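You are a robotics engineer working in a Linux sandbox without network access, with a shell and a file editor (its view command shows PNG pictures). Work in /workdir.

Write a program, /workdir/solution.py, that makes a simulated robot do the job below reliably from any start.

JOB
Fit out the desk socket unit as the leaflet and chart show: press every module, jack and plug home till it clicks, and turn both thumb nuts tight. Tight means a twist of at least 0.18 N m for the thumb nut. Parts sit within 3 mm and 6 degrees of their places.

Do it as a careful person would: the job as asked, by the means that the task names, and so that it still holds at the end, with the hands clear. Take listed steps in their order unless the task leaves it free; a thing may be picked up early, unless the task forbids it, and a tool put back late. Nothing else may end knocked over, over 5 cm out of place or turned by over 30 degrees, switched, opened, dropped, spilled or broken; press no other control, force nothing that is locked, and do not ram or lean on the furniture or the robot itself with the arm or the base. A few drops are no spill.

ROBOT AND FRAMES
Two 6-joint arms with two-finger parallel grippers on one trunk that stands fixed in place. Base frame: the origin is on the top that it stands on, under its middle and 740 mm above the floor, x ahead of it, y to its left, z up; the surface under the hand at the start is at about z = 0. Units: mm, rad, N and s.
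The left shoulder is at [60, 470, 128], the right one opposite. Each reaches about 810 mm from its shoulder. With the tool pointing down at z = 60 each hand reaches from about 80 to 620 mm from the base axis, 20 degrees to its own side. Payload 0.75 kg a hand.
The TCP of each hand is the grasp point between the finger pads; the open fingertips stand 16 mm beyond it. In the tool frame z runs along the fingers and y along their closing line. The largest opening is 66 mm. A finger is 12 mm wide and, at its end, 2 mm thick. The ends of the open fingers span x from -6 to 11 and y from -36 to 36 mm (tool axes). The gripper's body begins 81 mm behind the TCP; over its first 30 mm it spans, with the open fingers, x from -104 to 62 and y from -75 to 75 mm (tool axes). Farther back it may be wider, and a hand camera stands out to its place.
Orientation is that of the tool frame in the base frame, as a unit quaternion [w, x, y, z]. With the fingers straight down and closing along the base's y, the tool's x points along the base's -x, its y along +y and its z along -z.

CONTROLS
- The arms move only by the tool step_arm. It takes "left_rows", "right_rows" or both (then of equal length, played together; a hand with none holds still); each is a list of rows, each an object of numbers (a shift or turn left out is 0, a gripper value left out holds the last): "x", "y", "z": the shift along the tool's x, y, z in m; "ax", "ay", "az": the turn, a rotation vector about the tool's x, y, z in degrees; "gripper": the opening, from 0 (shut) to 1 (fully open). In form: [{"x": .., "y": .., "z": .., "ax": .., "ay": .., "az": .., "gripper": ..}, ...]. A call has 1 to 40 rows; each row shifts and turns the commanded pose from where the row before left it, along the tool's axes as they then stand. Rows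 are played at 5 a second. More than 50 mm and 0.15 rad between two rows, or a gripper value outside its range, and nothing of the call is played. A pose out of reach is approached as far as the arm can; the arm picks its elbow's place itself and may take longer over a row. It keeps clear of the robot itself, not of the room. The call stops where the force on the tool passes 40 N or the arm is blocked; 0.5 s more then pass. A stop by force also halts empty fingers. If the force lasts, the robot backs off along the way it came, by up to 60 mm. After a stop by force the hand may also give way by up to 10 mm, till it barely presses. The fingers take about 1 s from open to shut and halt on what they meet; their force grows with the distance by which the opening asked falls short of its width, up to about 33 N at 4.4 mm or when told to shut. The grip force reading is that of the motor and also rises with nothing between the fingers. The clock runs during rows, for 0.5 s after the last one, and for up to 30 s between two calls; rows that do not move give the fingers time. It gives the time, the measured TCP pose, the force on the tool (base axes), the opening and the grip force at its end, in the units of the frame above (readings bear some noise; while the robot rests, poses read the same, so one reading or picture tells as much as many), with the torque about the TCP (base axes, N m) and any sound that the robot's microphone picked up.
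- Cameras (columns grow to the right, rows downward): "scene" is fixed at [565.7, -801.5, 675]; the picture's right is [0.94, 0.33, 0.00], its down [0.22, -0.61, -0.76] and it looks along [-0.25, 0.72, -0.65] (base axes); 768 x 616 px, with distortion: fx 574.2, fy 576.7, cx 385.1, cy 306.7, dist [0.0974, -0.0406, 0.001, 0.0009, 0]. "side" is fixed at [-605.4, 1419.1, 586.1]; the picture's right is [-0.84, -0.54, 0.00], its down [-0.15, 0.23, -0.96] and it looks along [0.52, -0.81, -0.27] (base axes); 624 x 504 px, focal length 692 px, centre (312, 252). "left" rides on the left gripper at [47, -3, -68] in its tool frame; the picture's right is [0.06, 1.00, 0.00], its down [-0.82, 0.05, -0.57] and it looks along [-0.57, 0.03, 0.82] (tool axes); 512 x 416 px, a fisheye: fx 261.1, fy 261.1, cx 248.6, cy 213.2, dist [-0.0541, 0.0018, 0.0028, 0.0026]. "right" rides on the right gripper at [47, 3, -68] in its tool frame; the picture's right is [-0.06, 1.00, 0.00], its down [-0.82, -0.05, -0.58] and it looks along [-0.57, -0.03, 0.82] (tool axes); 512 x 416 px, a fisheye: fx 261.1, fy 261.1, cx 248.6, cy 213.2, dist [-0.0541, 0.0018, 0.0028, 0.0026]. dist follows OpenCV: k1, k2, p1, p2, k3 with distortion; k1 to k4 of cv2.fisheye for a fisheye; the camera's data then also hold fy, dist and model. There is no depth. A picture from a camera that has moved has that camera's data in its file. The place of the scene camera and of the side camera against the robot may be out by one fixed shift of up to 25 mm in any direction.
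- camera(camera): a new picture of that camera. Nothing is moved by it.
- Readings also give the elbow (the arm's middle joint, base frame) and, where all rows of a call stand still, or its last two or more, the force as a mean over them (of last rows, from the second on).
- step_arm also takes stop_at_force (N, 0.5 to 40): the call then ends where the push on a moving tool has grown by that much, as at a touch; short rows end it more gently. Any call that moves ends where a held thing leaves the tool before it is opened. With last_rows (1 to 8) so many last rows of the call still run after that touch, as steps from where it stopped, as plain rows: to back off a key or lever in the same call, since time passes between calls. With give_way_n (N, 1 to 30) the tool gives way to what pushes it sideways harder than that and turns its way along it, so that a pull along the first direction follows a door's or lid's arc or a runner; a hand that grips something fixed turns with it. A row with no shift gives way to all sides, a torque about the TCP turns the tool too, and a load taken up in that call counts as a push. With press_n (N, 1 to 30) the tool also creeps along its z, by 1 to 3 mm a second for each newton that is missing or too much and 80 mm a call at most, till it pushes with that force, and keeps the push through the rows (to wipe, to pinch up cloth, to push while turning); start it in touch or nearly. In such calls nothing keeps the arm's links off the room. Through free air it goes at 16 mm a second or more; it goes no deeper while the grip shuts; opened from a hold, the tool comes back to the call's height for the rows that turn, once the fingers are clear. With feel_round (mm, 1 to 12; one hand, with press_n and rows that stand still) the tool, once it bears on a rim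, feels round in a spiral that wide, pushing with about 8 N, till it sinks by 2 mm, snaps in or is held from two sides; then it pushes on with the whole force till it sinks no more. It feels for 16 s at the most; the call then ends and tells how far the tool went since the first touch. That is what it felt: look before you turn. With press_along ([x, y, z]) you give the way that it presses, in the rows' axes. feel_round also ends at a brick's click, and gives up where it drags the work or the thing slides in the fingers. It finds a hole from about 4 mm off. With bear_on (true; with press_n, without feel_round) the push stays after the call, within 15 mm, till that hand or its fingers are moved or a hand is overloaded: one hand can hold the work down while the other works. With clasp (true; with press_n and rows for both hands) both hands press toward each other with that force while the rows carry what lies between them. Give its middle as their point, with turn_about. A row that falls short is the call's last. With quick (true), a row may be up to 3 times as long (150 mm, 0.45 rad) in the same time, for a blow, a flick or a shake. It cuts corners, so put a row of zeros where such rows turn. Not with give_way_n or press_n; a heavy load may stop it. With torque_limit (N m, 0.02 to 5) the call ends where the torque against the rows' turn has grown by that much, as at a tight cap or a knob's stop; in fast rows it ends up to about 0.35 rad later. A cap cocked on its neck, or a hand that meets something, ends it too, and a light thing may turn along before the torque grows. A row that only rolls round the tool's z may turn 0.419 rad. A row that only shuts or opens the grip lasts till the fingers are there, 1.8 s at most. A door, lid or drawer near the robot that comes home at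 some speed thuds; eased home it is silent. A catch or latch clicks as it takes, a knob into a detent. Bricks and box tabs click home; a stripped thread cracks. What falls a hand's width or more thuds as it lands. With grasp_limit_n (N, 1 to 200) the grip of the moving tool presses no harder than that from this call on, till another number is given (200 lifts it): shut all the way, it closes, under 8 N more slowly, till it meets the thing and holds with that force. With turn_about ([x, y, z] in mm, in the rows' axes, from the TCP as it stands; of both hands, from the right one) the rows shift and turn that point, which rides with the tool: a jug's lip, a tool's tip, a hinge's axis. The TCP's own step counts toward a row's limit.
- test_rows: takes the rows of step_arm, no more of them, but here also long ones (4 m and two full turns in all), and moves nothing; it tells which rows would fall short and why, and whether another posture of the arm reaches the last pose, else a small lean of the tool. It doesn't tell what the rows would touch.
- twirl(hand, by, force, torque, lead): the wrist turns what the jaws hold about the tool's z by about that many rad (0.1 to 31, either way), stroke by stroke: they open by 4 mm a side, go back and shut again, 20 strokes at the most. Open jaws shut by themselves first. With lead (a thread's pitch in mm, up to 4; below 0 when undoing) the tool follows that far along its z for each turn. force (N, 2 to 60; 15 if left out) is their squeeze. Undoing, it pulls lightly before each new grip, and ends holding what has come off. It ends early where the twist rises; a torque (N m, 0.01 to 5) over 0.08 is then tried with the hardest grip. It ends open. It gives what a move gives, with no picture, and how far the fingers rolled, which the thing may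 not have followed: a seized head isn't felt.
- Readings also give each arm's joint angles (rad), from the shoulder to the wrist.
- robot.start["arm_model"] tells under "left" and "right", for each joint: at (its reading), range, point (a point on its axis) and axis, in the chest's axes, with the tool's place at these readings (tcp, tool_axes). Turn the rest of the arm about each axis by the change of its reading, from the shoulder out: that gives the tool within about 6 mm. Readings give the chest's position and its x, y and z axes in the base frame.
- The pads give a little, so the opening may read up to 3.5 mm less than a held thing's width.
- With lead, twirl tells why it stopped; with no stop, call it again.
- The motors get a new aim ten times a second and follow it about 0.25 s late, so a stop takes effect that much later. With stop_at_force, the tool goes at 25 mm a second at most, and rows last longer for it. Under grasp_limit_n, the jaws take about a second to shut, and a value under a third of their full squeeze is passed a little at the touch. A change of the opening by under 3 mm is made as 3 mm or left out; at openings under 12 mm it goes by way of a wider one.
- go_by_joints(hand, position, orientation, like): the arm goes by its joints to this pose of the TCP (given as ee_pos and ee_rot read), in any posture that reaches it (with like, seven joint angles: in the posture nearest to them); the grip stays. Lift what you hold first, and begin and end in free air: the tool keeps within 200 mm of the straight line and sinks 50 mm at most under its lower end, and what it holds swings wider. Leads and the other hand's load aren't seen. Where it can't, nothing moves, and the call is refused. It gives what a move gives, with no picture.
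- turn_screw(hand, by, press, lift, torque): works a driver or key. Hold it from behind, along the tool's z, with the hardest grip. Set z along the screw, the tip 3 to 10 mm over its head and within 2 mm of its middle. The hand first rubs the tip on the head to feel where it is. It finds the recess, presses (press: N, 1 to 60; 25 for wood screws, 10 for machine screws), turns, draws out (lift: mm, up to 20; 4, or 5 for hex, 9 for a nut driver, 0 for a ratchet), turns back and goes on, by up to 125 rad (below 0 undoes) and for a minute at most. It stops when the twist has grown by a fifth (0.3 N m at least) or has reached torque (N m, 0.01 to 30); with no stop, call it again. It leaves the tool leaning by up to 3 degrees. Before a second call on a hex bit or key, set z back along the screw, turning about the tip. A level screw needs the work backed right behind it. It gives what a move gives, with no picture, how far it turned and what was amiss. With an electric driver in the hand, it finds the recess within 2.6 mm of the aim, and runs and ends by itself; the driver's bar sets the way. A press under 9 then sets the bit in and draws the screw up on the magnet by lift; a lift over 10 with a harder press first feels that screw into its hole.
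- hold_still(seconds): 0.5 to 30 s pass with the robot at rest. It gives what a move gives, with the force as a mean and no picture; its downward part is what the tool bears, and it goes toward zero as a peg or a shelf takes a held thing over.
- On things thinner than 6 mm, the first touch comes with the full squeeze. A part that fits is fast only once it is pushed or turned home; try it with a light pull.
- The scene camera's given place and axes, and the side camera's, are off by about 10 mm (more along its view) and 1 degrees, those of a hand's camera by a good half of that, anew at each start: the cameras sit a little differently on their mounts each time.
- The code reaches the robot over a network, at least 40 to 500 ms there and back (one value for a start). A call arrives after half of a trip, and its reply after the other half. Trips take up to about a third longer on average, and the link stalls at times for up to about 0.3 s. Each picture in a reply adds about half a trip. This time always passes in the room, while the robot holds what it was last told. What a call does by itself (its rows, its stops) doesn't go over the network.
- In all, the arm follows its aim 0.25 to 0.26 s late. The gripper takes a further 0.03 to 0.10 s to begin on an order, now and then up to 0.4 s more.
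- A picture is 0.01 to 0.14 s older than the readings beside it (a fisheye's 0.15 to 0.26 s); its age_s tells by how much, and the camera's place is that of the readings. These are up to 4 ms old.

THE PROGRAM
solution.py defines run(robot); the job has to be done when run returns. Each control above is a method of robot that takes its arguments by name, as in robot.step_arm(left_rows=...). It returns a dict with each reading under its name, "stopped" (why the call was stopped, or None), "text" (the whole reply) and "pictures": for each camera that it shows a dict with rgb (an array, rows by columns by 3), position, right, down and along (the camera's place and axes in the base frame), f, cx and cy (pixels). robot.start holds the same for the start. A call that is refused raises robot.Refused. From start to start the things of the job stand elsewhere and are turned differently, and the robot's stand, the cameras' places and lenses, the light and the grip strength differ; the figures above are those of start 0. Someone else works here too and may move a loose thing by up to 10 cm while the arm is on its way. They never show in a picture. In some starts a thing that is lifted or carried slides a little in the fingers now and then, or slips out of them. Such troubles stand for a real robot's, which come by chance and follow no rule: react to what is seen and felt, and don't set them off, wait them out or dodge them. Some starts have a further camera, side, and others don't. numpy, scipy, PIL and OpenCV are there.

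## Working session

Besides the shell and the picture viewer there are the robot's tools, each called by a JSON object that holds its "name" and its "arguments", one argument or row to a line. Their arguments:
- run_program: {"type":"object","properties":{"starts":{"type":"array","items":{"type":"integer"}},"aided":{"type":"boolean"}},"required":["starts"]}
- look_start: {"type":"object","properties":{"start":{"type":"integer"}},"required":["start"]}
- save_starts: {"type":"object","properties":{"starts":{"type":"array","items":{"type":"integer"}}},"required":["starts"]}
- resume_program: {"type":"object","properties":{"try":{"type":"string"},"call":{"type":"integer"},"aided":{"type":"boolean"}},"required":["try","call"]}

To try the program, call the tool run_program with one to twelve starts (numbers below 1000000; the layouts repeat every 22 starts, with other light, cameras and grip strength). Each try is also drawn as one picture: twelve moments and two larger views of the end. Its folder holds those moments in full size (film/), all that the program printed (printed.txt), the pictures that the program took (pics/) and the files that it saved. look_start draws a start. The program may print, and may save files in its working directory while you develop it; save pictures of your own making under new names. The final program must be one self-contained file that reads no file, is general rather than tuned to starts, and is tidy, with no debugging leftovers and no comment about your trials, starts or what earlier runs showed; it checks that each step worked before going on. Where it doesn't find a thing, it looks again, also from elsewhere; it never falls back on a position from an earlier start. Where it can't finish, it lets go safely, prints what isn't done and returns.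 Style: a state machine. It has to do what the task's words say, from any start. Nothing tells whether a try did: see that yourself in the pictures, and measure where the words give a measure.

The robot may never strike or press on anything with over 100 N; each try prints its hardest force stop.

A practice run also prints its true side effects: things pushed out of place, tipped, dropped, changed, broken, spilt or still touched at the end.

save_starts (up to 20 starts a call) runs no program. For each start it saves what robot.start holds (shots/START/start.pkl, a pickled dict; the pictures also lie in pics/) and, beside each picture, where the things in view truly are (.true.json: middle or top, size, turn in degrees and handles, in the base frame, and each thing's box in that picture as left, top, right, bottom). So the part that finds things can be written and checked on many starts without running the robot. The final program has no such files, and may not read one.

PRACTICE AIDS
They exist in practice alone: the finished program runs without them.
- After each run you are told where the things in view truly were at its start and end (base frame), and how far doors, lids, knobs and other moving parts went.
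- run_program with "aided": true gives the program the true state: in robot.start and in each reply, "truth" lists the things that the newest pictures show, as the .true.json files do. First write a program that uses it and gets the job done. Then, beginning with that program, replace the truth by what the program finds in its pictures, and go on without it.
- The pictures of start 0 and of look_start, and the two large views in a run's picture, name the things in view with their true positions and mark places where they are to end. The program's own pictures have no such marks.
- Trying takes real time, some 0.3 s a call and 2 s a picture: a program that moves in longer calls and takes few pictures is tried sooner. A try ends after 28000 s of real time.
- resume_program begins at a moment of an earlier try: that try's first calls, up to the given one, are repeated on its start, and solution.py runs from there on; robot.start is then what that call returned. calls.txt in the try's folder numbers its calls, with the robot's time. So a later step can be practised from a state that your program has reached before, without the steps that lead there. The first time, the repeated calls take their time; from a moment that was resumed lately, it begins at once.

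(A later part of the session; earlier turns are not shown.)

```bash
cd /workdir; cat src/h_find.py
```

```text
# ---------------------------------------------------------------- finding things in pictures

GRID = 4.0
GROUND = np.stack(np.meshgrid(np.arange(-70, 640, GRID), np.arange(-660, 661, GRID), [0.0], indexing="ij"), -1)[:, :, 0]


def terrain(points, shapes):
    """The height of what is known under points of the table."""
    height = np.zeros(points.shape[:-1])
    for shape, T in shapes:
        if T[2, 2] > 0.99:
            local = apply(inv(T), points)[..., :2]
            for lo, hi in shape.boxes:
                inside = ((local > lo[:2]) & (local < hi[:2])).all(-1)
                height[inside] = np.maximum(height[inside], T[2, 3] + hi[2])
    return height


def shown(view, points, others):
    """Which points the view shows."""
    out = view.is_free(view.project(points))
    out[out] = ~hidden(view, points[out], others)
    return out


def read_table(view, room):
    """Note the table's tint in a view: all colours are told against it."""
    points = level_shifts(220, 12, 480) + (230, 0, 1)
    points = points[norm(points - view.T[:3, 3], axis=1) < 380]
    points = points[shown(view, points, room.shapes())]
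    if len(points) > 40:
        room.table_tints[view.hand] = np.median(tints(view, view.project(points)), 0)
    view.table = room.table_tints[view.hand]


def good_views(views, point, others, count):
    """The nearest views that show a point, from unlike sides."""
    around = point + np.array([(0, 0, 0), (9, 0, 3), (-9, 0, 3), (0, 9, 3), (0, -9, 3)])
    costs = {}
    for view in views:
        if norm(view.T[:3, 3] - point) < 420:
            share = shown(view, around, others).mean()
            if share > 0.3:
                costs[view] = norm(view.T[:3, 3] - point) / share ** 0.7 * (1 + (norm(view.project(point) - view.centre) / 330) ** 4)
    chosen = []
    while costs and len(chosen) < count:
        chosen.append(min(costs, key=costs.get))
        side = unit(chosen[-1].T[:3, 3] - point)
        costs = {v: c * (1 + 0.3 * math.exp(-(angle_to(unit(v.T[:3, 3] - point), side) / 25) ** 2))
                 for v, c in costs.items() if v is not chosen[-1]}
    return chosen


class Votes:
    """Over the table: how much the views agree that there is something of each colour at a height above what is known."""

    def __init__(self, views, others, unit_pose, height):
        self.ground = terrain(GROUND, others)
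        points = GROUND + EZ * (self.ground[..., None] + height)
        self.maps = {name: np.zeros(self.ground.shape) for name in COLOURS}
        total = np.full(self.ground.shape, 0.05)
        for view in views:
            distance = norm(points - view.T[:3, 3], axis=2)
            seen = distance < 420
            seen[seen] = shown(view, points[seen], others)
            weight = (250 / np.maximum(distance[seen], 150)) ** 3
            total[seen] += weight
            for name, share in colour_shares(view, view.project(points[seen])).items():
                self.maps[name][seen] += share * weight
        local = apply(inv(unit_pose), GROUND)[..., :2]
        open_table = ((local > TABLE[0]) & (local < TABLE[1])).all(-1) & (terrain(GROUND, TRUNK) == 0)
        for name in self.maps:
            self.maps[name] *= open_table / total

    def spots(self, colours, size, count, taken):
        """The likeliest places, apart from those taken, for a thing of some colours and about a size: points on what it would lie on."""
        votes = sum(self.maps[colour] * np.where(self.ground > 0, 0.5 if colour in NEUTRAL else 1, 1) for colour in colours)
        for shape, T in taken:
            hull = cv2.convexHull(np.round((apply(T, shape.corners)[:, 1::-1] - GROUND[0, 0, 1::-1]) / GRID).astype(np.int32))
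            cv2.fillConvexPoly(votes, hull, 0)
            cv2.polylines(votes, [hull], True, 0, 3)
        inner = cv2.GaussianBlur(votes, (0, 0), size / 4 / GRID)
        rating = inner - 0.9 * cv2.GaussianBlur(votes, (0, 0), size / 1.3 / GRID)
        peaks = np.argwhere((rating == cv2.dilate(rating, np.ones((7, 7)))) & (rating > 0.07))
        peaks = peaks[np.argsort(-rating[tuple(peaks.T)])][:count]
        return [GROUND[i, j] + EZ * np.median(self.ground[max(i - 1, 0):i + 2, max(j - 1, 0):j + 2]) for i, j in peaks]


def face_marks(view, shape, points, plain):
    """How much points of a module's face, against those that are plain, look like its marks, and like marks of another kind."""
    tint = tints(view, view.project(points))
    off = tint - np.median(tint[plain], 0)
    red = np.clip((off[:, 0] - 0.2) / 0.15, 0, 1)
    dark = np.clip((-off[:, 2] - 0.25) / 0.15, 0, 1) * (1 - red)
    return (red, dark) if shape.rocker else (dark, red)


def crosswise(view, thing, T):
    """Whether a module shows its marks a quarter turn from the way that they would lie at T."""
    if thing.kind is not MODULE or thing.turns == 4 or angle_to(unit(view.T[:3, 3] - apply(T, EZ * 42)), T[:3, 2]) > 50:
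        return False
    marked, grid = thing.shape.faces[0][2], level_shifts(17, 1)
    grid = grid[norm(grid, axis=1) < 17]
    points = apply(T, grid + EZ * marked[0, 2])
    seen = shown(view, points, [])
    marks = face_marks(view, thing.shape, points, norm(grid, axis=1) > 14)[0] * seen
    if seen.mean() < 0.8 or marks.sum() < 20:
        return False
    return np.cov(grid.T, aweights=marks).diagonal() @ (1, -1, 0) / (marked.var(0) @ (1, -1, 0)) < -0.45


def face_error(view, shape, T, others):
    """How unlike a module's upper face is to what the view shows, and how much the view counts.

    Marks where it should be plain count in full; a hole that is not dark counts less, as light may fall into it."""
    normal, plain, marked = max(shape.faces, key=lambda face: T[2, :3] @ face[0])
    plain, marked = apply(T, plain), apply(T, marked)
    squareness = T[:3, :3] @ normal @ unit(view.T[:3, 3] - plain.mean(0))
    points = np.concatenate([plain, marked])
    seen = shown(view, points, others)
    if squareness < 0.5 or seen.mean() < 0.7:
        return 0.0, 0.0
    marked = np.flatnonzero(seen) >= len(plain)
    wanted, unwanted = face_marks(view, shape, points[seen], ~marked)
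    missing = max(0.6 - wanted[marked].mean(), 0) if marked.any() else 0
    return (unwanted + wanted * ~marked).mean() + missing / 6, squareness ** 8


def merit_of(views, thing, T, others, face_weight=1.5):
    """How well a thing at T explains the views (0 to 1): by its edges, its colour inside and not outside, and its face."""
    shape, merits, weights, faces = thing.shape, [0.0], [3.0], [(0.0, 0.01)]
    for view in views:
        own = fit_shape([view], shape, T, firm(0.7, 0.2), others, reaches=(3,), most=200)
        inner = apply(own.T, shape.inner)
        inner = view.project(inner[shown(view, inner, others)])
        if own.seen < 8 or len(inner) < 10:
            continue
        outline = view.project(apply(own.T, shape.corners))
        ways = rot_z(circle_steps(10))[:, :2, 0]
        ring = outline[(outline @ ways.T).argmax(0)] + 3.5 * ways
        ring = np.concatenate([ring * k + np.roll(ring, 1, 0) * (1 - k) for k in (0.2, 0.5, 0.8)])
        shares, outside = colour_shares(view, inner), colour_shares(view, ring)[thing.colour]
        inside = shares[thing.colour] + shape.rocker * shares["red"]
        merits.append(0.5 * own.score + 0.5 * min(inside.mean() / 0.6, 1) - 0.25 * (outside * view.is_free(ring)).mean())
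        weights.append(own.seen)
        if shape.faces and face_weight:
            faces.append(face_error(view, shape, own.T, others))
    errors, counts = np.transpose(faces)
    return np.average(merits, weights=weights) - face_weight * np.average(errors, weights=counts)


def settle(views, thing, starts, others):
    """Fit a thing from several starts, as it rests there or, where several views clearly tell so, as leaning or propped up.

    Sets the fit's merit."""
    fits, shape, reaches = [], thing.shape, (6, 4, 2.5)
    for start in starts:
        lever, lowest = start[:3, :3] @ shape.middle, apply(start, shape.corners)[:, 2].min()
        fit = level = fit_shape(views, shape, start, firm((5, 5, 0.3), (0.5, 0.5, 10), lever=lever), others, reaches, most=200)
        if len(views) > 1:
            free = fit_shape(views, shape, level.T, firm(4, 9, lever=lever), others, reaches, start, most=200)
            if (free.score > level.score + 0.04 and (angle_to(free.T[2, :3], start[2, :3]) > 4 or lowest > 3)
                    and apply(free.T, shape.corners)[:, 2].min() > min(lowest - 1.5, 2.5)):
                fit = free
        fit.merit = merit_of(views, thing, fit.T, others) - 0.02 * (fit is not level)
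        fits.append(fit)
    return max(fits, key=lambda fit: fit.merit)


def settle_loose(views, thing, starts, others):
    """As settle, with less merit for a thing that would lie partly inside another."""
    fit = settle(views, thing, starts, others)
    if fit.merit > 0 and fit.T[2, 2] < 0.85:
        blocks = Blocks([slab(0)] + [(shape.boxes, T, 0) for shape, T in others])
        fit.merit -= 0.1 * (clearance(shape_hulls(thing.shape, pose()), fit.T[None], blocks, 0)[0] < -4)
    return fit


def fit_in_hole(views, thing, bottom, heights, others):
    """Fit a thing that stands in a hole, at one of some heights over the pose bottom or near the first. Sets the fit's merit."""
    poses = shifted(bottom, np.outer(heights, EZ))
    starts = [poses[0]] + best_starts(views, thing.shape, poses, level_shifts(0.5, 0.5), 3, others, 150, 2)
    fits = [fit_shape(views, thing.shape, T, firm((0.4, 0.4, 0.3 + 1.7 * (len(poses) > 1)), 1.2), others, (4, 3, 2), most=300) for T in starts]
    for fit in fits:
        fit.merit = merit_of(views, thing, fit.T, others)
    return max(fits, key=lambda fit: fit.merit + fit.score + 0.04 * (fit is fits[0]))


SURE, CREDIBLE, LIKELY = 0.7, 0.62, 0.5
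LEANS = [np.eye(3)] + [tipped(axis, degrees) for axis in (0, 1) for degrees in (-12, 12)]


def colour_heart(views, thing, spot, others):
    """The middle of the space near a spot that the views agree to have a thing's colour, or None."""
    points = (level_shifts(thing.shape.radius + 6, 3)[:, None] + np.outer(np.arange(0, spot[2] + 50, 3), EZ)).reshape(-1, 3) + spot * (1, 1, 0)
    seen = np.array([shown(view, points, others) for view in views])
    shares = np.array([colour_shares(view, view.project(points))[thing.colour] for view in views])
    inside = (np.where(seen, shares, 1).min(0) > 0.4) & (seen.sum(0) > 1)
    return points[inside].mean(0) if inside.sum() > 15 else None


def fit_rests(views, thing, rests, leans, place, shifts, others):
    """The best fit of a thing in some ways of lying, in any direction. place gives the pose to search from for each orientation."""
    best, shape = Fit(None), thing.shape
    for R in rests:
        span = 360 / thing.turns if abs(R[2, 2]) > 0.99 else 360
        poses = [place(yaw @ lean @ R) for yaw in rot_z(rad(np.arange(0, span, 12.0))) for lean in leans]
        fit = settle_loose(views, thing, best_starts(views[:3], shape, poses, shifts, 3 if len(rests) == 1 else 5, others, 100), others)
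        if thing.kind.likeness is not None and fit.merit > 0:
            fit = max(fit, settle_loose(views, thing, [fit.T @ thing.kind.likeness], others), key=lambda f: f.merit)
        fit.merit -= (0.1 if shape.faces else 0.02) * (R is not thing.kind.rests[0])
        best = max(best, fit, key=lambda f: f.merit)
    return best


def examine(views, thing, spot, others, usual):
    """The best fit of a thing about a spot: lying in its usual way; else in any other, or propped up at any height."""
    views, shape, rests = good_views(views, spot + EZ * 12, others, 4), thing.shape, thing.kind.rests
    others = [(s, T) for s, T in others if norm(apply(T, s.middle) - spot) < s.radius + 130]
    key = (usual, *np.round(spot / 10), *(view.number for view in views[:2]))
    if key in thing.examined or not views:
        return Fit(None)
    thing.examined.add(key)
    best = fit_rests(views, thing, rests[:1] if usual else rests, LEANS[:1] if usual or shape.faces else LEANS,
                     lambda R: shifted(thing.resting(R), spot), level_shifts(8 + shape.radius / 6, 2.5), others)
    cluttered = np.ptp(terrain(level_shifts(shape.radius, 4) + spot, others)) > 0
    heart = None if usual or best.merit > SURE or not cluttered else colour_heart(views, thing, spot, others)
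    if heart is not None:
        line = unit(sum(unit(view.T[:3, 3] - heart) for view in views[:3]))
        shifts = (level_shifts(5, 2.5)[:, None] + np.outer(np.arange(-10, 11, 4), line)).reshape(-1, 3)
        propped = fit_rests(views, thing, rests, LEANS, lambda R: pose(heart - R @ shape.middle, R), shifts, others)
        propped.merit -= 0.02
        best = max(best, propped, key=lambda f: f.merit)
    return best


def find_in_holes(views, thing, room, usual):
    """Look for a thing in its slot of the rack, where a tall one may also lean, and in its seat if it has been there."""
    others = room.shapes([thing])
    holes = [(room.unit @ thing.slot, [0])] if thing.slot is not None else []
    holes += [(room.seats(thing)[0], thing.heights)] if thing.offered else []
    for bottom, heights in holes:
        near = good_views(views, apply(bottom, thing.shape.middle), others, 4)
        fit = fit_in_hole(near, thing, bottom, heights, others)
        if fit.merit > CREDIBLE and thing.merit < SURE:
            thing.pose, thing.merit, thing.entered = fit.T, max(fit.merit, SURE), len(heights) > 1
        elif len(heights) == 1 and near and not usual and thing.pose is None and thing.kind is not JACK:
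            mouth, leans = lifted(bottom, thing.kind.depth + 2), [tipped(axis, degrees) for axis in (0, 1) for degrees in (-24, -16, -8, 8, 16, 24)]
            poses = [mouth @ pose(R=lean) @ pose(-EZ * thing.kind.depth) for lean in leans]
            fit = settle(near, thing, best_starts(near, thing.shape, poses, level_shifts(3, 1.5), 3, others, 100), others)
            if fit.merit > CREDIBLE:
                thing.pose, thing.merit = fit.T, fit.merit


def rating(fit, thing):
    """(merit, pose, thing), with more merit where the thing was last seen, and less elsewhere and near places that have proved empty."""
    middle = apply(fit.T, thing.shape.middle)
    misses = sum(norm(middle - point) < 40 for point in thing.empty_places)
    nearness = 0 if thing.last_seen is None else 0.05 if norm((middle - thing.last_seen)[:2]) < 25 else -0.06
    return max(fit.merit + nearness - 0.04 * misses, LIKELY), fit.T, thing


def find_things(views, things, room, usual, hints=()):
    """Give a pose to those of the things that the views show, where that is better than the one they have."""
    fixed, votes = room.shapes([t for t in room.things if not (t.home or t.kind is FRAME)]), {}
    for thing in things:
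        find_in_holes(views, thing, room, usual)
    for large, colour in itertools.product((True, False), COLOURS):
        group = [t for t in things if t.merit < SURE and t.colour == colour and bool(t.shape.faces) == large]
        if not group:
            continue
        if large not in votes:
            votes[large] = Votes(views, fixed, room.unit, 36 if large else 6)
        taken = [(t.shape, t.pose) for t in room.placed(group) if t.kind is not FRAME and (not t.home or t.colour == colour not in NEUTRAL)]
        colours = [colour] + ["red"] * any(t.shape.rocker for t in group)
        spots = votes[large].spots(colours, 45 if large else min(t.shape.radius for t in group) * 1.2, len(group) + 3, taken)
        others = room.shapes(group)
        known = [(t.former_pose if t.pose is None else t.pose, t) for t in group]
        fits = [(settle_loose(good_views(views, apply(T, t.shape.middle), others, 4), t, [T], others), t) for T, t in known if T is not None]
        rated = [rating(fit, t) for fit, t in fits if fit.merit > LIKELY]
        for spot, as_usual in [(spot, True) for spot in hints if not large] + [(spot, usual) for spot in spots]:
            if sum(merit > SURE for merit, _, _ in share_out(rated)) == len(group):
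                break
            fits = [(examine(views, t, spot, others, as_usual), t) for t in group]
            rated += [rating(fit, t) for fit, t in fits if fit.merit > LIKELY]
        for thing in group:
            thing.pose, thing.merit = None, 0.0
        for merit, T, thing in share_out(rated):
            thing.pose, thing.merit = T, merit


def share_out(rated):
    """Of (merit, pose, thing), the best, with no thing twice and no two in one place."""
    kept = []
    for merit, T, thing in sorted(rated, key=lambda r: -r[0] - r[2].shape.radius / 300):
        middle = apply(T, thing.shape.middle)
        if all(thing is not t and norm(middle - apply(S, t.shape.middle)) > 0.5 * (t.shape.radius + thing.shape.radius) for _, S, t in kept):
            kept.append((merit, T, thing))
    return kept


def find_boards(views, room):
    """The two boards that lean behind the frame."""
    room.furniture = []
    for shape, y in BOARDS:
        T = room.unit @ pose((190, y, 1), rot_y(-BOARD_LEAN))
        near = [v for v in views if shown(v, apply(T, shape.points), room.shapes()).mean() > 0.35]
        near = sorted(near, key=lambda v: norm(v.T[:3, 3] - T[:3, 3]))[:5]
        starts = best_starts(near, shape, turned(T, T[:3, 3], np.arange(-14, 15, 2)), level_shifts(60, 4), 8, room.shapes(), 60, 12)
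        fit = best_fit(near, shape, starts, firm((10, 10, 1), (0.5, 2, 4)), room.shapes(), reaches=(8, 5, 3), most=150)
        room.furniture.append((shape, fit.T if fit.score > 0.4 else shifted(T, -40 * EX)))
        log("board %.2f" % fit.score)


def find_frame(views, frame, room, heights, reach, turn):
    """Look for the frame round its stand, within a reach (mm) and a turn (degrees), at some heights."""
    frame.pose, others, fits = None, room.shapes([frame]), []
    near = [v for y in (-140, 140) for v in good_views(views, apply(room.unit, (FRAME_X - reach / 2, y, 40)), others, 2)]
    for height in heights:
        around = room.unit @ pose((FRAME_X, 0, height))
        starts = best_starts(near, frame.shape, turned(around, around[:3, 3], np.arange(-turn, turn + 1, 2)), level_shifts(reach, 3), 4, others, 90)
        finer = [S for T in starts for S in turned(T, T[:3, 3], np.arange(-1, 1.1, 0.5))]
        starts = best_starts(near, frame.shape, finer, level_shifts(5, 1), 2, others, 120) + starts[:2]
        fits += [fit_shape(near, frame.shape, T, firm((8, 8, 4), (3, 3, 3)), others, (8, 5, 3, 2), most=300) for T in starts]
    gaps = clearance(shape_hulls(frame.shape, pose()), np.array([fit.T for fit in fits]), Blocks([(UNIT.boxes[UNIT.boxes[:, 1, 2] < 50], room.unit, 0)]), 1)
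    best = max((fit for fit, gap in zip(fits, gaps) if gap > -4), key=lambda fit: fit.score * fit.seen ** 0.2, default=Fit(None))
    log("frame", *["%.2f/%d/%.0f/%.0f" % (fit.score, fit.seen, fit.T[2, 3], gap) for fit, gap in zip(fits, gaps) if fit.score > 0.4])
    if best.score > LIKELY:
        frame.pose, frame.merit = best.T, best.score
        frame.entered = frame.shape.apart(best.T, room.seat_near(frame, best.T)) < 5
```

```bash
cd /workdir; cat src/b_vision.py | sed -n 1,100p; cat exp/lib.py | head -70
```

```text
# ---------------------------------------------------------------- pictures

TONES = 100
FAINT = 0.045


class View:
    """One picture, in logarithmic tones, with its lens. T is the camera's pose (x right, y down, z along)."""

    def __init__(self, picture):
        self.height, self.width = picture["rgb"].shape[:2]
        self.focal = np.array([picture["f"], picture.get("fy", picture["f"])], float)
        self.centre = np.array([picture["cx"], picture["cy"]], float)
        self.dist = np.array(picture.get("dist", np.zeros(5)), float)
        self.fisheye = picture.get("model") == "fisheye"
        u, _, vt = np.linalg.svd(np.array([picture["right"], picture["down"], picture["along"]], float).T)
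        self.T = pose(picture["position"], u @ vt)
        tone = cv2.GaussianBlur(np.log1p(picture["rgb"].astype(np.float32) / 24), (0, 0), 0.6)
        self.tone = np.round(tone * TONES).astype(np.uint8)
        self.maps = None
        self.free = np.zeros((self.height, self.width), np.uint8)
        self.free[3:-3, 3:-3] = 1
        if self.fisheye:
            y, x = np.ogrid[:self.height, :self.width]
            self.free[np.hypot(x - self.centre[0], y - self.centre[1]) > 262] = 0

    def pixels(self, P):
        """Pixels of points given in the camera's axes."""
        k = self.dist
        if self.fisheye:
            r = np.hypot(P[..., 0], P[..., 1]) + 1e-9
            t = np.arctan2(r, P[..., 2])
            s = np.minimum(t * t, 2.0)
            xy = P[..., :2] * (t * (1 + s * (k[0] + s * (k[1] + s * (k[2] + s * k[3])))) / r)[..., None]
        else:
            xy = P[..., :2] / np.maximum(P[..., 2:], 1.0)
            x, y = xy[..., 0], xy[..., 1]
            s = np.minimum(x * x + y * y, 1.2)
            gain = 1 + s * (k[0] + s * (k[1] + s * k[4]))
            xy = np.stack([x * gain + 2 * k[2] * x * y + k[3] * (s + 2 * x * x),
                           y * gain + 2 * k[3] * x * y + k[2] * (s + 2 * y * y)], -1)
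        return xy * self.focal + self.centre

    def project(self, P):
        return self.pixels((np.asarray(P, float) - self.T[:3, 3]) @ self.T[:3, :3])

    def rays(self, uv):
        """Unit rays through pixels, in the outer axes."""
        uv = np.asarray(uv, float).reshape(-1, 1, 2)
        K = np.array([[self.focal[0], 0, self.centre[0]], [0, self.focal[1], self.centre[1]], [0, 0, 1]])
        undo = cv2.fisheye.undistortPoints if self.fisheye else cv2.undistortPoints
        xy = undo(uv, K, self.dist).reshape(-1, 2)
        return unit(np.c_[xy, np.ones(len(xy))]) @ self.T[:3, :3].T

    def on_plane(self, uv, z):
        d = self.rays(uv)
        return self.T[:3, 3] + d * ((z - self.T[2, 3]) / np.minimum(d[:, 2], -1e-3))[:, None]

    def is_free(self, uv):
        u = np.clip(uv[..., 0] + 0.5, 0, self.width - 1).astype(int)
        v = np.clip(uv[..., 1] + 0.5, 0, self.height - 1).astype(int)
        return self.free[v, u] > 0


def sample(image, uv):
    """Bilinear values of an image at pixels of any array shape."""
    flat = np.asarray(uv, np.float32).reshape(-1, 2)
    n = len(flat)
    padded = np.zeros((-(-max(n, 1) // 256) * 256, 2), np.float32)
    padded[:n] = flat
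    out = cv2.remap(image, padded.reshape(-1, 256, 2), None, cv2.INTER_LINEAR, borderMode=cv2.BORDER_REPLICATE)
    return out.reshape(len(padded), -1)[:n].reshape(uv.shape[:-1] + image.shape[2:]).astype(np.float32)


# ---------------------------------------------------------------- shapes

SHARP, CONTOUR, CREASE = range(3)


def box_corners(boxes):
    return np.stack([boxes[:, pick, (0, 1, 2)] for pick in np.ndindex(2, 2, 2)], 1)


class Shape:
    """A rigid thing: points on its edges for finding it, and boxes that fill it.

    A sharp edge shows when either of its faces does, a contour when just one does, a crease when both do."""

    def __init__(self, pitch):
        self.pitch = pitch
        self.rows, self.boxes, self.cores = [], [], []
        self.faces, self.rocker = [], False

    def edge(self, a, b, n1, n2=None, weight=1.0, style=SHARP):
        a, b = np.array(a, float), np.array(b, float)
        n = max(1, round(norm(b - a) / self.pitch))
        for i in range(n):
            self.rows.append(np.r_[a + (b - a) * (i + 0.5) / n, unit(b - a), n1, n1 if n2 is None else n2, weight, style])
import glob,pickle,time,sys,os,re
def log(*a,**k): pass
def show(*a,**k): pass
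for _f in sorted(glob.glob('/workdir/src/[a-y]_*.py')): exec(compile(open(_f).read(),_f,'exec'))
np.set_printoptions(suppress=True,linewidth=200,precision=2)
def tool(p,yaw=0,tilt=0,roll=0): return pose(p,rot_z(rad(yaw))@rot_y(rad(tilt))@rot_x(rad(roll))@DOWN)
def bgr(v): return np.clip(24*np.expm1(v.tone[:,:,::-1]/TONES),0,255).astype(np.uint8)
def overlay(v,items,s=2,box=None,gamma=1.0,rot=False,mask=False):
    im=bgr(v)
    if gamma!=1: im=(255*(im/255.)**gamma).astype(np.uint8)
    if mask: im[cv2.morphologyEx(v.free,cv2.MORPH_GRADIENT,np.ones((2,2),np.uint8))>0]=(255,0,0)
    x0,y0=0,0
    if box is not None:
        x0,y0,x1,y1=[int(b) for b in box]; im=cv2.copyMakeBorder(im,600,600,600,600,0)[y0+600:y1+600,x0+600:x1+600]
    im=cv2.resize(im,None,fx=s,fy=s,interpolation=cv2.INTER_CUBIC if s>1 else cv2.INTER_AREA)
    for k,(sh,T) in enumerate(items):
        idx=seen_points(v,sh,T,[it for j,it in enumerate(items) if j!=k],most=5000) if hasattr(sh,'n1') else slice(None)
        for u in (v.project(apply(T,sh.points[idx]))-(x0,y0)+0.5)*s-0.5:
            cv2.circle(im,(int(u[0]*16),int(u[1]*16)),10 if s<4 else 14,[(0,255,0),(255,0,255),(0,255,255),(255,255,0)][k%4],-1,cv2.LINE_AA,4)
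    return cv2.rotate(im,cv2.ROTATE_180) if rot else im
def zoom(v,p,r,items=(),size=300,gamma=.6,**kw):
    c=np.clip(v.project(p),-200,700); k=norm(v.project(p+v.T[:3,0]*r)-v.project(p)); k=min(max(int(k),8),250)
    return cv2.resize(overlay(v,list(items),size/2/k,(int(c[0])-k,int(c[1])-k,int(c[0])+k,int(c[1])+k),gamma=gamma,rot=True,**kw),(size,size))
def label(im,t):
    for k,l in enumerate(t.split('\n')):
        cv2.putText(im,l,(2,11+12*k),0,.4,(0,0,0),3); cv2.putText(im,l,(2,11+12*k),0,.4,(255,255,255),1)
    return im
def mont(ims,n,out):
    H=max(i.shape[0] for i in ims); W=max(i.shape[1] for i in ims)
    ims=[cv2.copyMakeBorder(i,0,H-i.shape[0],0,W-i.shape[1],0) for i in ims]
    while len(ims)%n: ims.append(np.zeros_like(ims[0]))
    cv2.imwrite(out,np.vstack([np.hstack(ims[i:i+n]) for i in range(0,len(ims),n)]))
def extra(text): return ' | '.join(l for l in text.split('\n') if l.strip() and not re.match(r'(t:|stops so far|left_|right_|chest|(left|right) joints allow)',l))
def pack(v): return (cv2.imencode('.png',v.tone)[1],{k:x for k,x in v.__dict__.items() if k not in('tone','free','unmasked','maps')})
def unpack(e):
    v=View.__new__(View); v.__dict__.update(e[1]); v.tone=cv2.imdecode(e[0],1); v.maps=None
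    v.free=np.zeros(v.tone.shape[:2],np.uint8); v.free[3:-3,3:-3]=1
    y,x=np.ogrid[:v.height,:v.width]; v.free[np.hypot(x-v.centre[0],y-v.centre[1])>262]=0; v.unmasked=v.free.copy()
    if hasattr(v,'tool'): mask_own_fingers(v,inv(v.tool)@v.T,v.opening)
    return v
def rectify(v,z,xr,yr,s=1):
    X,Y=np.meshgrid(np.arange(xr[1],xr[0],-1/s),np.arange(yr[1],yr[0],-1/s),indexing='ij'); uv=v.project(np.stack([X,Y,X*0+z],-1))
    return (sample(bgr(v),uv)*v.is_free(uv)[...,None]).astype(np.uint8)
KINDS='MODULE JACK FRAME NUT PLUG CHARGER STICK RECEIVER DONGLE'.split()
def load_job(path):
    job,state,_=pickle.load(open(path,'rb')); fresh={t.name:t for t in make_things()}
    for t in job.room.things:
        f=fresh[t.name]
        if job.plan and job.plan.thing is t: f.kind.grasps=t.kind.grasps
        t.kind,t.shape,t.seat,t.slot=f.kind,f.shape,f.seat,f.slot
        for k,x in f.__dict__.items(): t.__dict__.setdefault(k,x)
    return job,state
EYES={}
def pic_view(run,attrs,n=None):
    fs=sorted((f for f in glob.glob(run+'/pics/*.png') if not f.split('/')[-1].startswith('000')),key=lambda f:int(f.split('/')[-1].split('_')[0]))
    f=[fs[attrs['number']-1-attrs.get('first',0)]]; assert attrs['hand'] in f[0].split('/')[-1]
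    tone=cv2.GaussianBlur(np.log1p(cv2.imread(f[0])[:,:,::-1].astype(np.float32)/24),(0,0),0.6)
    v=unpack((cv2.imencode('.png',np.round(tone*TONES).astype(np.uint8))[1],{k:x for k,x in attrs.items() if k!='tool'})); v.tool=attrs['tool']
    if run not in EYES:
        st=sorted(glob.glob(run+'/st/*.pkl'),key=lambda f:int(f.split('/')[-1][:-4]))[0]; EYES[run]={h:a.geometry.eye for h,a in pickle.load(open(st,'rb'))[0].body.arms.items()}
    mask_own_fingers(v,EYES[run][v.hand],v.opening); return v
def read_shows(run):
    out=[]; f=open(run+'/shows.pkl','rb')
    while True:
        try: out.append(pickle.load(f))
        except EOFError: return out
def plots(panels,cols,out='/workdir/v/a.png',w=500,h=200):
    """panels: (title,[(x,y,bgr),..])"""
    ims=[]
    for title,series in panels:
```

```bash
cd /workdir; sed -n 100,405p src/b_vision.py
```

```text
            self.rows.append(np.r_[a + (b - a) * (i + 0.5) / n, unit(b - a), n1, n1 if n2 is None else n2, weight, style])

    def solid(self, lo, hi, inset=0.2):
        self.boxes.append(np.array([lo, hi], float))
        self.cores.append(self.boxes[-1] + [[inset], [-inset]])

    def box(self, lo, hi, skip=(), solid=True, radius=0.0, weight=1.0):
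        """A box with its twelve edges, less those of the faces named in skip (as "-z")."""
        corners = np.array([lo, hi], float) + [[radius], [-radius]]
        for axis in range(3):
            i, j = [k for k in range(3) if k != axis]
            for si, sj in ((0, 0), (0, 1), (1, 0), (1, 1)):
                if "-+"[si] + "xyz"[i] in skip or "-+"[sj] + "xyz"[j] in skip:
                    continue
                ends = corners.copy()
                ends[:, i], ends[:, j] = corners[si, i], corners[sj, j]
                n1, n2 = np.eye(3)[i] * (2 * si - 1), np.eye(3)[j] * (2 * sj - 1)
                if not radius:
                    self.edge(*ends, n1, n2, weight)
                    continue
                fan = [n1 * math.cos(a) + n2 * math.sin(a) for a in np.linspace(0, math.pi / 2, 7)]
                for k in (1, 3, 5):
                    self.edge(*(ends + radius * fan[k]), fan[k - 1], fan[k + 1], weight, CONTOUR)
                self.edge(*(ends + radius * fan[3]), n1, n2, weight * 0.3, CREASE)
        if solid:
            self.solid(lo, hi, 0.2 + 0.33 * radius)

    def block(self, sx, sy, z0, z1, **options):
        self.box((-sx / 2, -sy / 2, z0), (sx / 2, sy / 2, z1), **options)

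    def outline(self, points, normal, weight=1.0):
        for a, b in zip(points, np.roll(points, -1, axis=0)):
            self.edge(a, b, normal, weight=weight)

    def rectangle(self, x, y, z, sx, sy, weight=1.0, up=1):
        self.outline([(x + i * sx / 2, y + j * sy / 2, z) for i, j in ((-1, -1), (1, -1), (1, 1), (-1, 1))], EZ * up, weight)

    def circle(self, x, y, z, diameter, weight=1.0, up=1, rim=False):
        n = max(12, round(math.pi * diameter / self.pitch))
        for a in (np.arange(n) + 0.5) * 2 * math.pi / n:
            out = rot_z(a)[:, 0]
            self.rows.append(np.r_[np.array([x, y, z]) + out * diameter / 2, np.cross(EZ, out), EZ * up,
                                   out if rim else EZ * up, weight, SHARP])

    def cylinder(self, x, y, z0, z1, diameter, rims=(1, -1), weight=1.0):
        for up in rims:
            self.circle(x, y, z1 if up > 0 else z0, diameter, weight, up, rim=True)
        step = 2 * math.pi / (24 if diameter > 10 else 12)
        for a in np.arange(0, 2 * math.pi - 1e-6, step):
            p = np.array([x, y, 0]) + rot_z(a)[:, 0] * diameter / 2
            self.edge(p + EZ * z0, p + EZ * z1, rot_z(a - step / 2)[:, 0], rot_z(a + step / 2)[:, 0], weight, CONTOUR)
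        for a in (0.25, 0.6, 0.97, 1.32) if diameter > 10 else (0.785,):
            u, v = math.cos(a) * diameter / 2, math.sin(a) * diameter / 2
            self.solid((x - u, y - v, z0), (x + u, y + v, z1))

    def done(self):
        rows = np.array(self.rows)
        self.points, self.tangents, self.n1, self.n2 = (rows[:, i:i + 3].copy() for i in (0, 3, 6, 9))
        self.weights, self.styles = rows[:, 12].copy(), rows[:, 13].astype(int)
        self.boxes, self.cores = np.array(self.boxes), np.array(self.cores)
        self.lo, self.hi = self.boxes[:, 0].min(0), self.boxes[:, 1].max(0)
        self.middle, self.radius = (self.lo + self.hi) / 2, norm(self.hi - self.lo) / 2
        self.corners = box_corners(self.boxes).reshape(-1, 3)
        sizes = self.boxes[:, 1] - self.boxes[:, 0]
        pick = np.searchsorted(np.cumsum(sizes.prod(1)), (np.arange(60) + 0.5) / 60 * sizes.prod(1).sum())
        scatter = np.outer(np.arange(60), (0.8192, 0.6710, 0.5497)) % 1 - 0.5
        self.inner = self.boxes.mean(1)[pick] + scatter * np.maximum(sizes[pick] - 3, 0)
        del self.rows
        return self

    def apart(self, A, B):
        """How far its corners are apart at the most between two poses."""
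        return norm(apply(A, self.corners) - apply(B, self.corners), axis=1).max()

    def facing(self, eye):
        """Which edge points are turned to an eye given in the shape's axes."""
        d = unit(eye - self.points)
        c1, c2 = (d * self.n1).sum(1), (d * self.n2).sum(1)
        return np.choose(self.styles, [np.maximum(c1, c2) > 0.08, (c1 > 0) != (c2 > 0), np.minimum(c1, c2) > 0.15])


def joined(parts, reach):
    """One shape from the edges near the origin of several, given as (shape, pose) and square to each other."""
    whole = Shape(2)
    for shape, T in parts:
        R = T[:3, :3].T
        rows = np.c_[apply(T, shape.points), shape.tangents @ R, shape.n1 @ R, shape.n2 @ R, shape.weights * shape.pitch / 2, shape.styles]
        whole.rows += list(rows[norm(rows[:, :3], axis=1) < reach])
        whole.boxes += list(np.sort(apply(T, shape.boxes), axis=1))
        whole.cores += list(np.sort(apply(T, shape.cores), axis=1))
    return whole.done()


def shaded(eye, points, boxes):
    """Which points have one of the boxes between them and the eye (all in the same axes)."""
    if not len(points):
        return np.zeros(0, bool)
    d = (points - eye).astype(np.float32)
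    d[np.abs(d) < 1e-6] = 1e-6
    near, far = np.zeros((len(points), len(boxes)), np.float32), np.ones((len(points), len(boxes)), np.float32)
    lo, hi = (boxes[:, 0] - eye).astype(np.float32), (boxes[:, 1] - eye).astype(np.float32)
    for k in range(3):
        t0, t1 = lo[:, k] / d[:, k:k + 1], hi[:, k] / d[:, k:k + 1]
        near, far = np.maximum(near, np.minimum(t0, t1)), np.minimum(far, np.maximum(t0, t1))
    return (near < far).any(1)


def in_sight(view, points, others):
    """Those of the other things, given as (shape, pose), that are near the lines from the camera to the points."""
    if not len(points) or not others:
        return []
    middle, eye = points.mean(0), view.T[:3, 3]
    line = middle - eye
    centres = np.array([T[:3, :3] @ shape.middle + T[:3, 3] for shape, T in others]) - eye
    off = norm(centres - np.clip(centres @ line / (line @ line), 0, 1)[:, None] * line, axis=1) - norm(points - middle, axis=1).max()
    return [other for other, distance in zip(others, off) if distance < other[0].radius]


def hidden(view, points, others):
    """Which points lie behind one of the other things."""
    out = np.zeros(len(points), bool)
    for shape, T in in_sight(view, points, others):
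        back = inv(T)
        eye, local = apply(back, view.T[:3, 3]), apply(back, points)
        maybe = np.flatnonzero(shaded(eye, local, np.array([[shape.lo - 1, shape.hi + 1]])))
        out[maybe] |= shaded(eye, local[maybe], shape.cores)
    return out


def seen_points(view, shape, T, others=(), most=600):
    """Indices of the edge points of a shape at T that the view shows."""
    eye = apply(inv(T), view.T[:3, 3])
    index = np.flatnonzero(shape.facing(eye))
    index = index[view.is_free(view.project(apply(T, shape.points[index])))]
    if len(index) > most:
        index = index[np.linspace(0, len(index) - 1, most).astype(int)]
    index = index[~shaded(eye, shape.points[index], shape.cores)]
    return index[~hidden(view, apply(T, shape.points[index]), others)]


# ---------------------------------------------------------------- fitting a shape to the edges of pictures

class Edges:
    """The steps of brightness that a view has across the edges of a shape at one pose."""

    def __init__(self, view, shape, T, index, reach):
        self.view = view
        local = shape.points[index]
        P = apply(T, local)
        uv = view.project(P)
        along = view.project(P + shape.tangents[index] @ T[:3, :3].T * 0.2) - uv
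        length = norm(along, axis=1)
        along /= length[:, None] + 1e-9
        self.local, self.uv, self.across = local, uv, along[:, ::-1] * (1, -1)
        self.weight = shape.weights[index] * np.minimum(length * 5 * shape.pitch / 2, 1.0)
        self.index = index
        half = int(math.ceil(reach / 0.75)) + 2
        steps = np.arange(-half, half + 1) * 0.75
        grid = uv[:, None] + self.across[:, None] * steps[:, None]
        profile = sum(sample(view.tone, grid + along[:, None] * s) for s in (-1.2, 0, 1.2)) / (3 * TONES)
        slope = norm(profile[:, 2:] - profile[:, :-2], axis=2) * (view.is_free(grid[:, 1:-1]))
        a, b, c = slope[:, :-2], slope[:, 1:-1], slope[:, 2:]
        peak = np.where((b > a) & (b >= c) & (a > 0) & (c > 0), b, 0)
        offset = steps[2:-2] + 0.75 * np.clip(0.5 * (a - c) / np.minimum(a - 2 * b + c, -1e-6), -0.5, 0.5)
        best = np.argsort(-peak, axis=1)[:, :4]
        self.offset = np.take_along_axis(offset, best, 1)
        strength = np.take_along_axis(peak, best, 1) ** 2
        self.strength = strength / (strength + FAINT ** 2)

    def misfit(self, T, spread):
        """For each point: the way to the likeliest step (pixels), how sure that is, and the pixels' gradient."""
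        P = apply(T, self.local)
        uv = self.view.project(P)
        gap = self.offset - ((uv - self.uv) * self.across).sum(1)[:, None]
        trust = self.strength / (1 + (gap / spread) ** 2) ** 2
        pick = trust.argmax(1)[:, None]
        gradient = ((self.view.project(P + np.eye(3)[:, None] * 0.1) - uv) * self.across).sum(2).T * 10
        return np.take_along_axis(gap, pick, 1)[:, 0], np.take_along_axis(trust, pick, 1)[:, 0], gradient, P


class Fit:
    """A fitted pose with its score (0 to 1), the weight of edge seen and the information in the pictures."""

    def __init__(self, T, score=0.0, seen=0.0, information=None):
        self.T, self.score, self.seen, self.information, self.merit = T, score, seen, information, 0.0


def fit_shape(views, shape, T, firmness, others=(), reaches=(6, 3, 2), anchor=None, most=600):
    """Move a shape from T until its edges lie on those of the views.

    firmness is the information (6 x 6, for a nudge of the pose) that ties it to anchor."""
    anchor = T if anchor is None else anchor
    fit = Fit(T)
    for reach in reaches:
        sets = [Edges(v, shape, T, seen_points(v, shape, T, others, most), reach) for v in views]
        sets = [e for e in sets if len(e.local) > 5]
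        if not sets:
            return Fit(T)
        for spread in (reach * 0.7, reach * 0.5, max(reach * 0.35, 0.8)):
            H, g, hit, total = np.zeros((6, 6)), np.zeros(6), 0.0, 0.0
            for edges in sets:
                gap, trust, gradient, P = edges.misfit(T, spread)
                J = np.c_[gradient, np.cross(P - T[:3, 3], gradient)]
                w = trust * edges.weight / max(spread, 1.0) ** 2
                H += J.T @ (J * w[:, None])
                g += J.T @ (gap * w)
                hit, total = hit + (trust * edges.weight).sum(), total + edges.weight.sum()
            T = nudged(T, np.linalg.solve(H + firmness, g + firmness @ difference(anchor, T)))
        fit = Fit(T, hit / max(total, 1e-6), total, H)
    return fit


def firm(shift, turn, R=np.eye(3), lever=(0, 0, 0)):
    """Information for standard deviations in mm and degrees along the axes R, at a point that lies at lever from the origin."""
    sd = np.r_[np.broadcast_to(shift, 3), np.radians(np.broadcast_to(turn, 3))]
    carry = np.eye(6)
    carry[:3, 3:] = np.cross(np.eye(3), lever).T
    carry = np.kron(np.eye(2), R.T) @ carry
    return carry.T @ np.diag(1 / sd ** 2) @ carry


# ---------------------------------------------------------------- searching for a shape

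def edge_maps(view):
    """For eight directions, how much of an edge runs that way near each pixel of the picture at half size."""
    if view.maps is None:
        gx, gy = (cv2.Sobel(view.tone, cv2.CV_32F, i, 1 - i, scale=0.19 / TONES) for i in (1, 0))
        xx, yy, xy = (gx * gx).sum(2), (gy * gy).sum(2), (gx * gy).sum(2)
        power = xx + yy
        level = power / (power + (1.3 * FAINT) ** 2) * view.free
        c, s = (xx - yy) / (power + 1e-9), 2 * xy / (power + 1e-9)
        maps = [cv2.GaussianBlur(level * (np.maximum(c * math.cos(a) + s * math.sin(a), 0) ** 2 - 0.15), (0, 0), 1.2)[::2, ::2]
                for a in circle_steps(45)]
        view.maps = np.clip(np.array(maps) * 127, -127, 127).astype(np.int8)
    return view.maps


def scan(views, shape, T, shifts, others=(), most=70):
    """How well a shape's outline lies on the edges of the views at each of many shifts from T."""
    scores, total = np.zeros(len(shifts)), 1e-6
    for view in views:
        maps, index = edge_maps(view), seen_points(view, shape, T, others, most)
        P = apply(T, shape.points[index])
        along = view.project(P + shape.tangents[index] @ T[:3, :3].T * 0.2) - view.project(P)
        weight = shape.weights[index] * np.minimum(norm(along, axis=1) * 2.5 * shape.pitch, 1.0)
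        way = np.round(np.arctan2(-along[:, 0], along[:, 1]) / (math.pi / 8)).astype(int) % 8
        local, moves = (a.astype(np.float32) for a in (apply(inv(view.T), P), shifts @ view.T[:3, :3]))
        for i in range(0, len(shifts), 400):
            uv = (view.pixels(local + moves[i:i + 400, None]) / 2 + 0.5).astype(int)
            scores[i:i + 400] += maps[way, np.clip(uv[..., 1], 0, maps.shape[1] - 1), np.clip(uv[..., 0], 0, maps.shape[2] - 1)] @ weight
        total += 127 * weight.sum()
    return scores / total


def level_shifts(reach, step, reach_y=None):
    """A square grid of shifts along x and y."""
    xs, ys = (np.arange(-(r // step), r // step + 1) * step for r in (reach, reach_y or reach))
    return np.stack(np.meshgrid(xs, ys, [0.0]), -1).reshape(-1, 3)


def best_starts(views, shape, poses, shifts, count, others=(), most=70, apart=4.0):
    """The few poses, unlike each other, that the scans of the given ones rate best."""
    rated = []
    for T in poses:
        scores = scan(views, shape, T, shifts, others, most)
        rated += [(scores[i], shifted(T, shifts[i])) for i in np.argsort(-scores)[:1 + len(shifts) // 100]]
    starts = []
    for _, T in sorted(rated, key=lambda r: -r[0]):
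        if len(starts) < count and all(shape.apart(T, S) > apart for S in starts):
            starts.append(T)
    return starts


def best_fit(views, shape, starts, firmness, others=(), **options):
    return max((fit_shape(views, shape, T, firmness, others, **options) for T in starts), key=lambda fit: fit.score)


def turned(T, point, degrees):
    """T turned about the upright through a point, by each of some angles."""
    return pose(point, rot_z(rad(degrees))) @ pose(-np.asarray(point)) @ T


# ---------------------------------------------------------------- colours

# Red less green, blue less green and brightness, in logarithmic tones against the table's: each a mean and a spread.
COLOURS = {"table": ((0, 0, -0.1), (0.025, 0.028, 0.35)), "white": ((-0.035, 0.08, 0.12), (0.025, 0.03, 0.25)),
           "grey": ((-0.06, 0.125, -0.25), (0.025, 0.03, 0.25)), "red": ((0.66, 0.05, -0.7), (0.18, 0.06, 0.36)),
           "black": ((-0.04, 0.1, -0.95), (0.03, 0.045, 0.35)), "yellow": ((0.135, -0.62, -0.45), (0.06, 0.24, 0.5)),
           "orange": ((0.46, -0.35, -0.5), (0.08, 0.16, 0.42)), "green": ((-0.55, -0.26, -0.65), (0.19, 0.12, 0.42)),
           "purple": ((0.21, 0.6, -0.55), (0.07, 0.16, 0.42))}
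NEUTRAL = ("white", "grey", "black")


def tints(view, uv):
    tone = sample(view.tone, uv) / TONES
    return np.stack([tone[..., 0] - tone[..., 1], tone[..., 2] - tone[..., 1], tone.mean(-1)], -1)


def colour_shares(view, uv):
    """For pixels, how likely each colour is: a dict of arrays."""
    tint = tints(view, uv) - view.table
    odds = {name: np.exp(-0.5 * (((tint - mean) / spread) ** 2).sum(-1)) for name, (mean, spread) in COLOURS.items()}
    total = sum(odds.values()) + 0.003
    shares = {name: value / total for name, value in odds.items()}
    plain = sum(shares[name] for name in NEUTRAL)
    return {name: 0.45 * plain + 0.55 * share if name in NEUTRAL else share for name, share in shares.items()}
```

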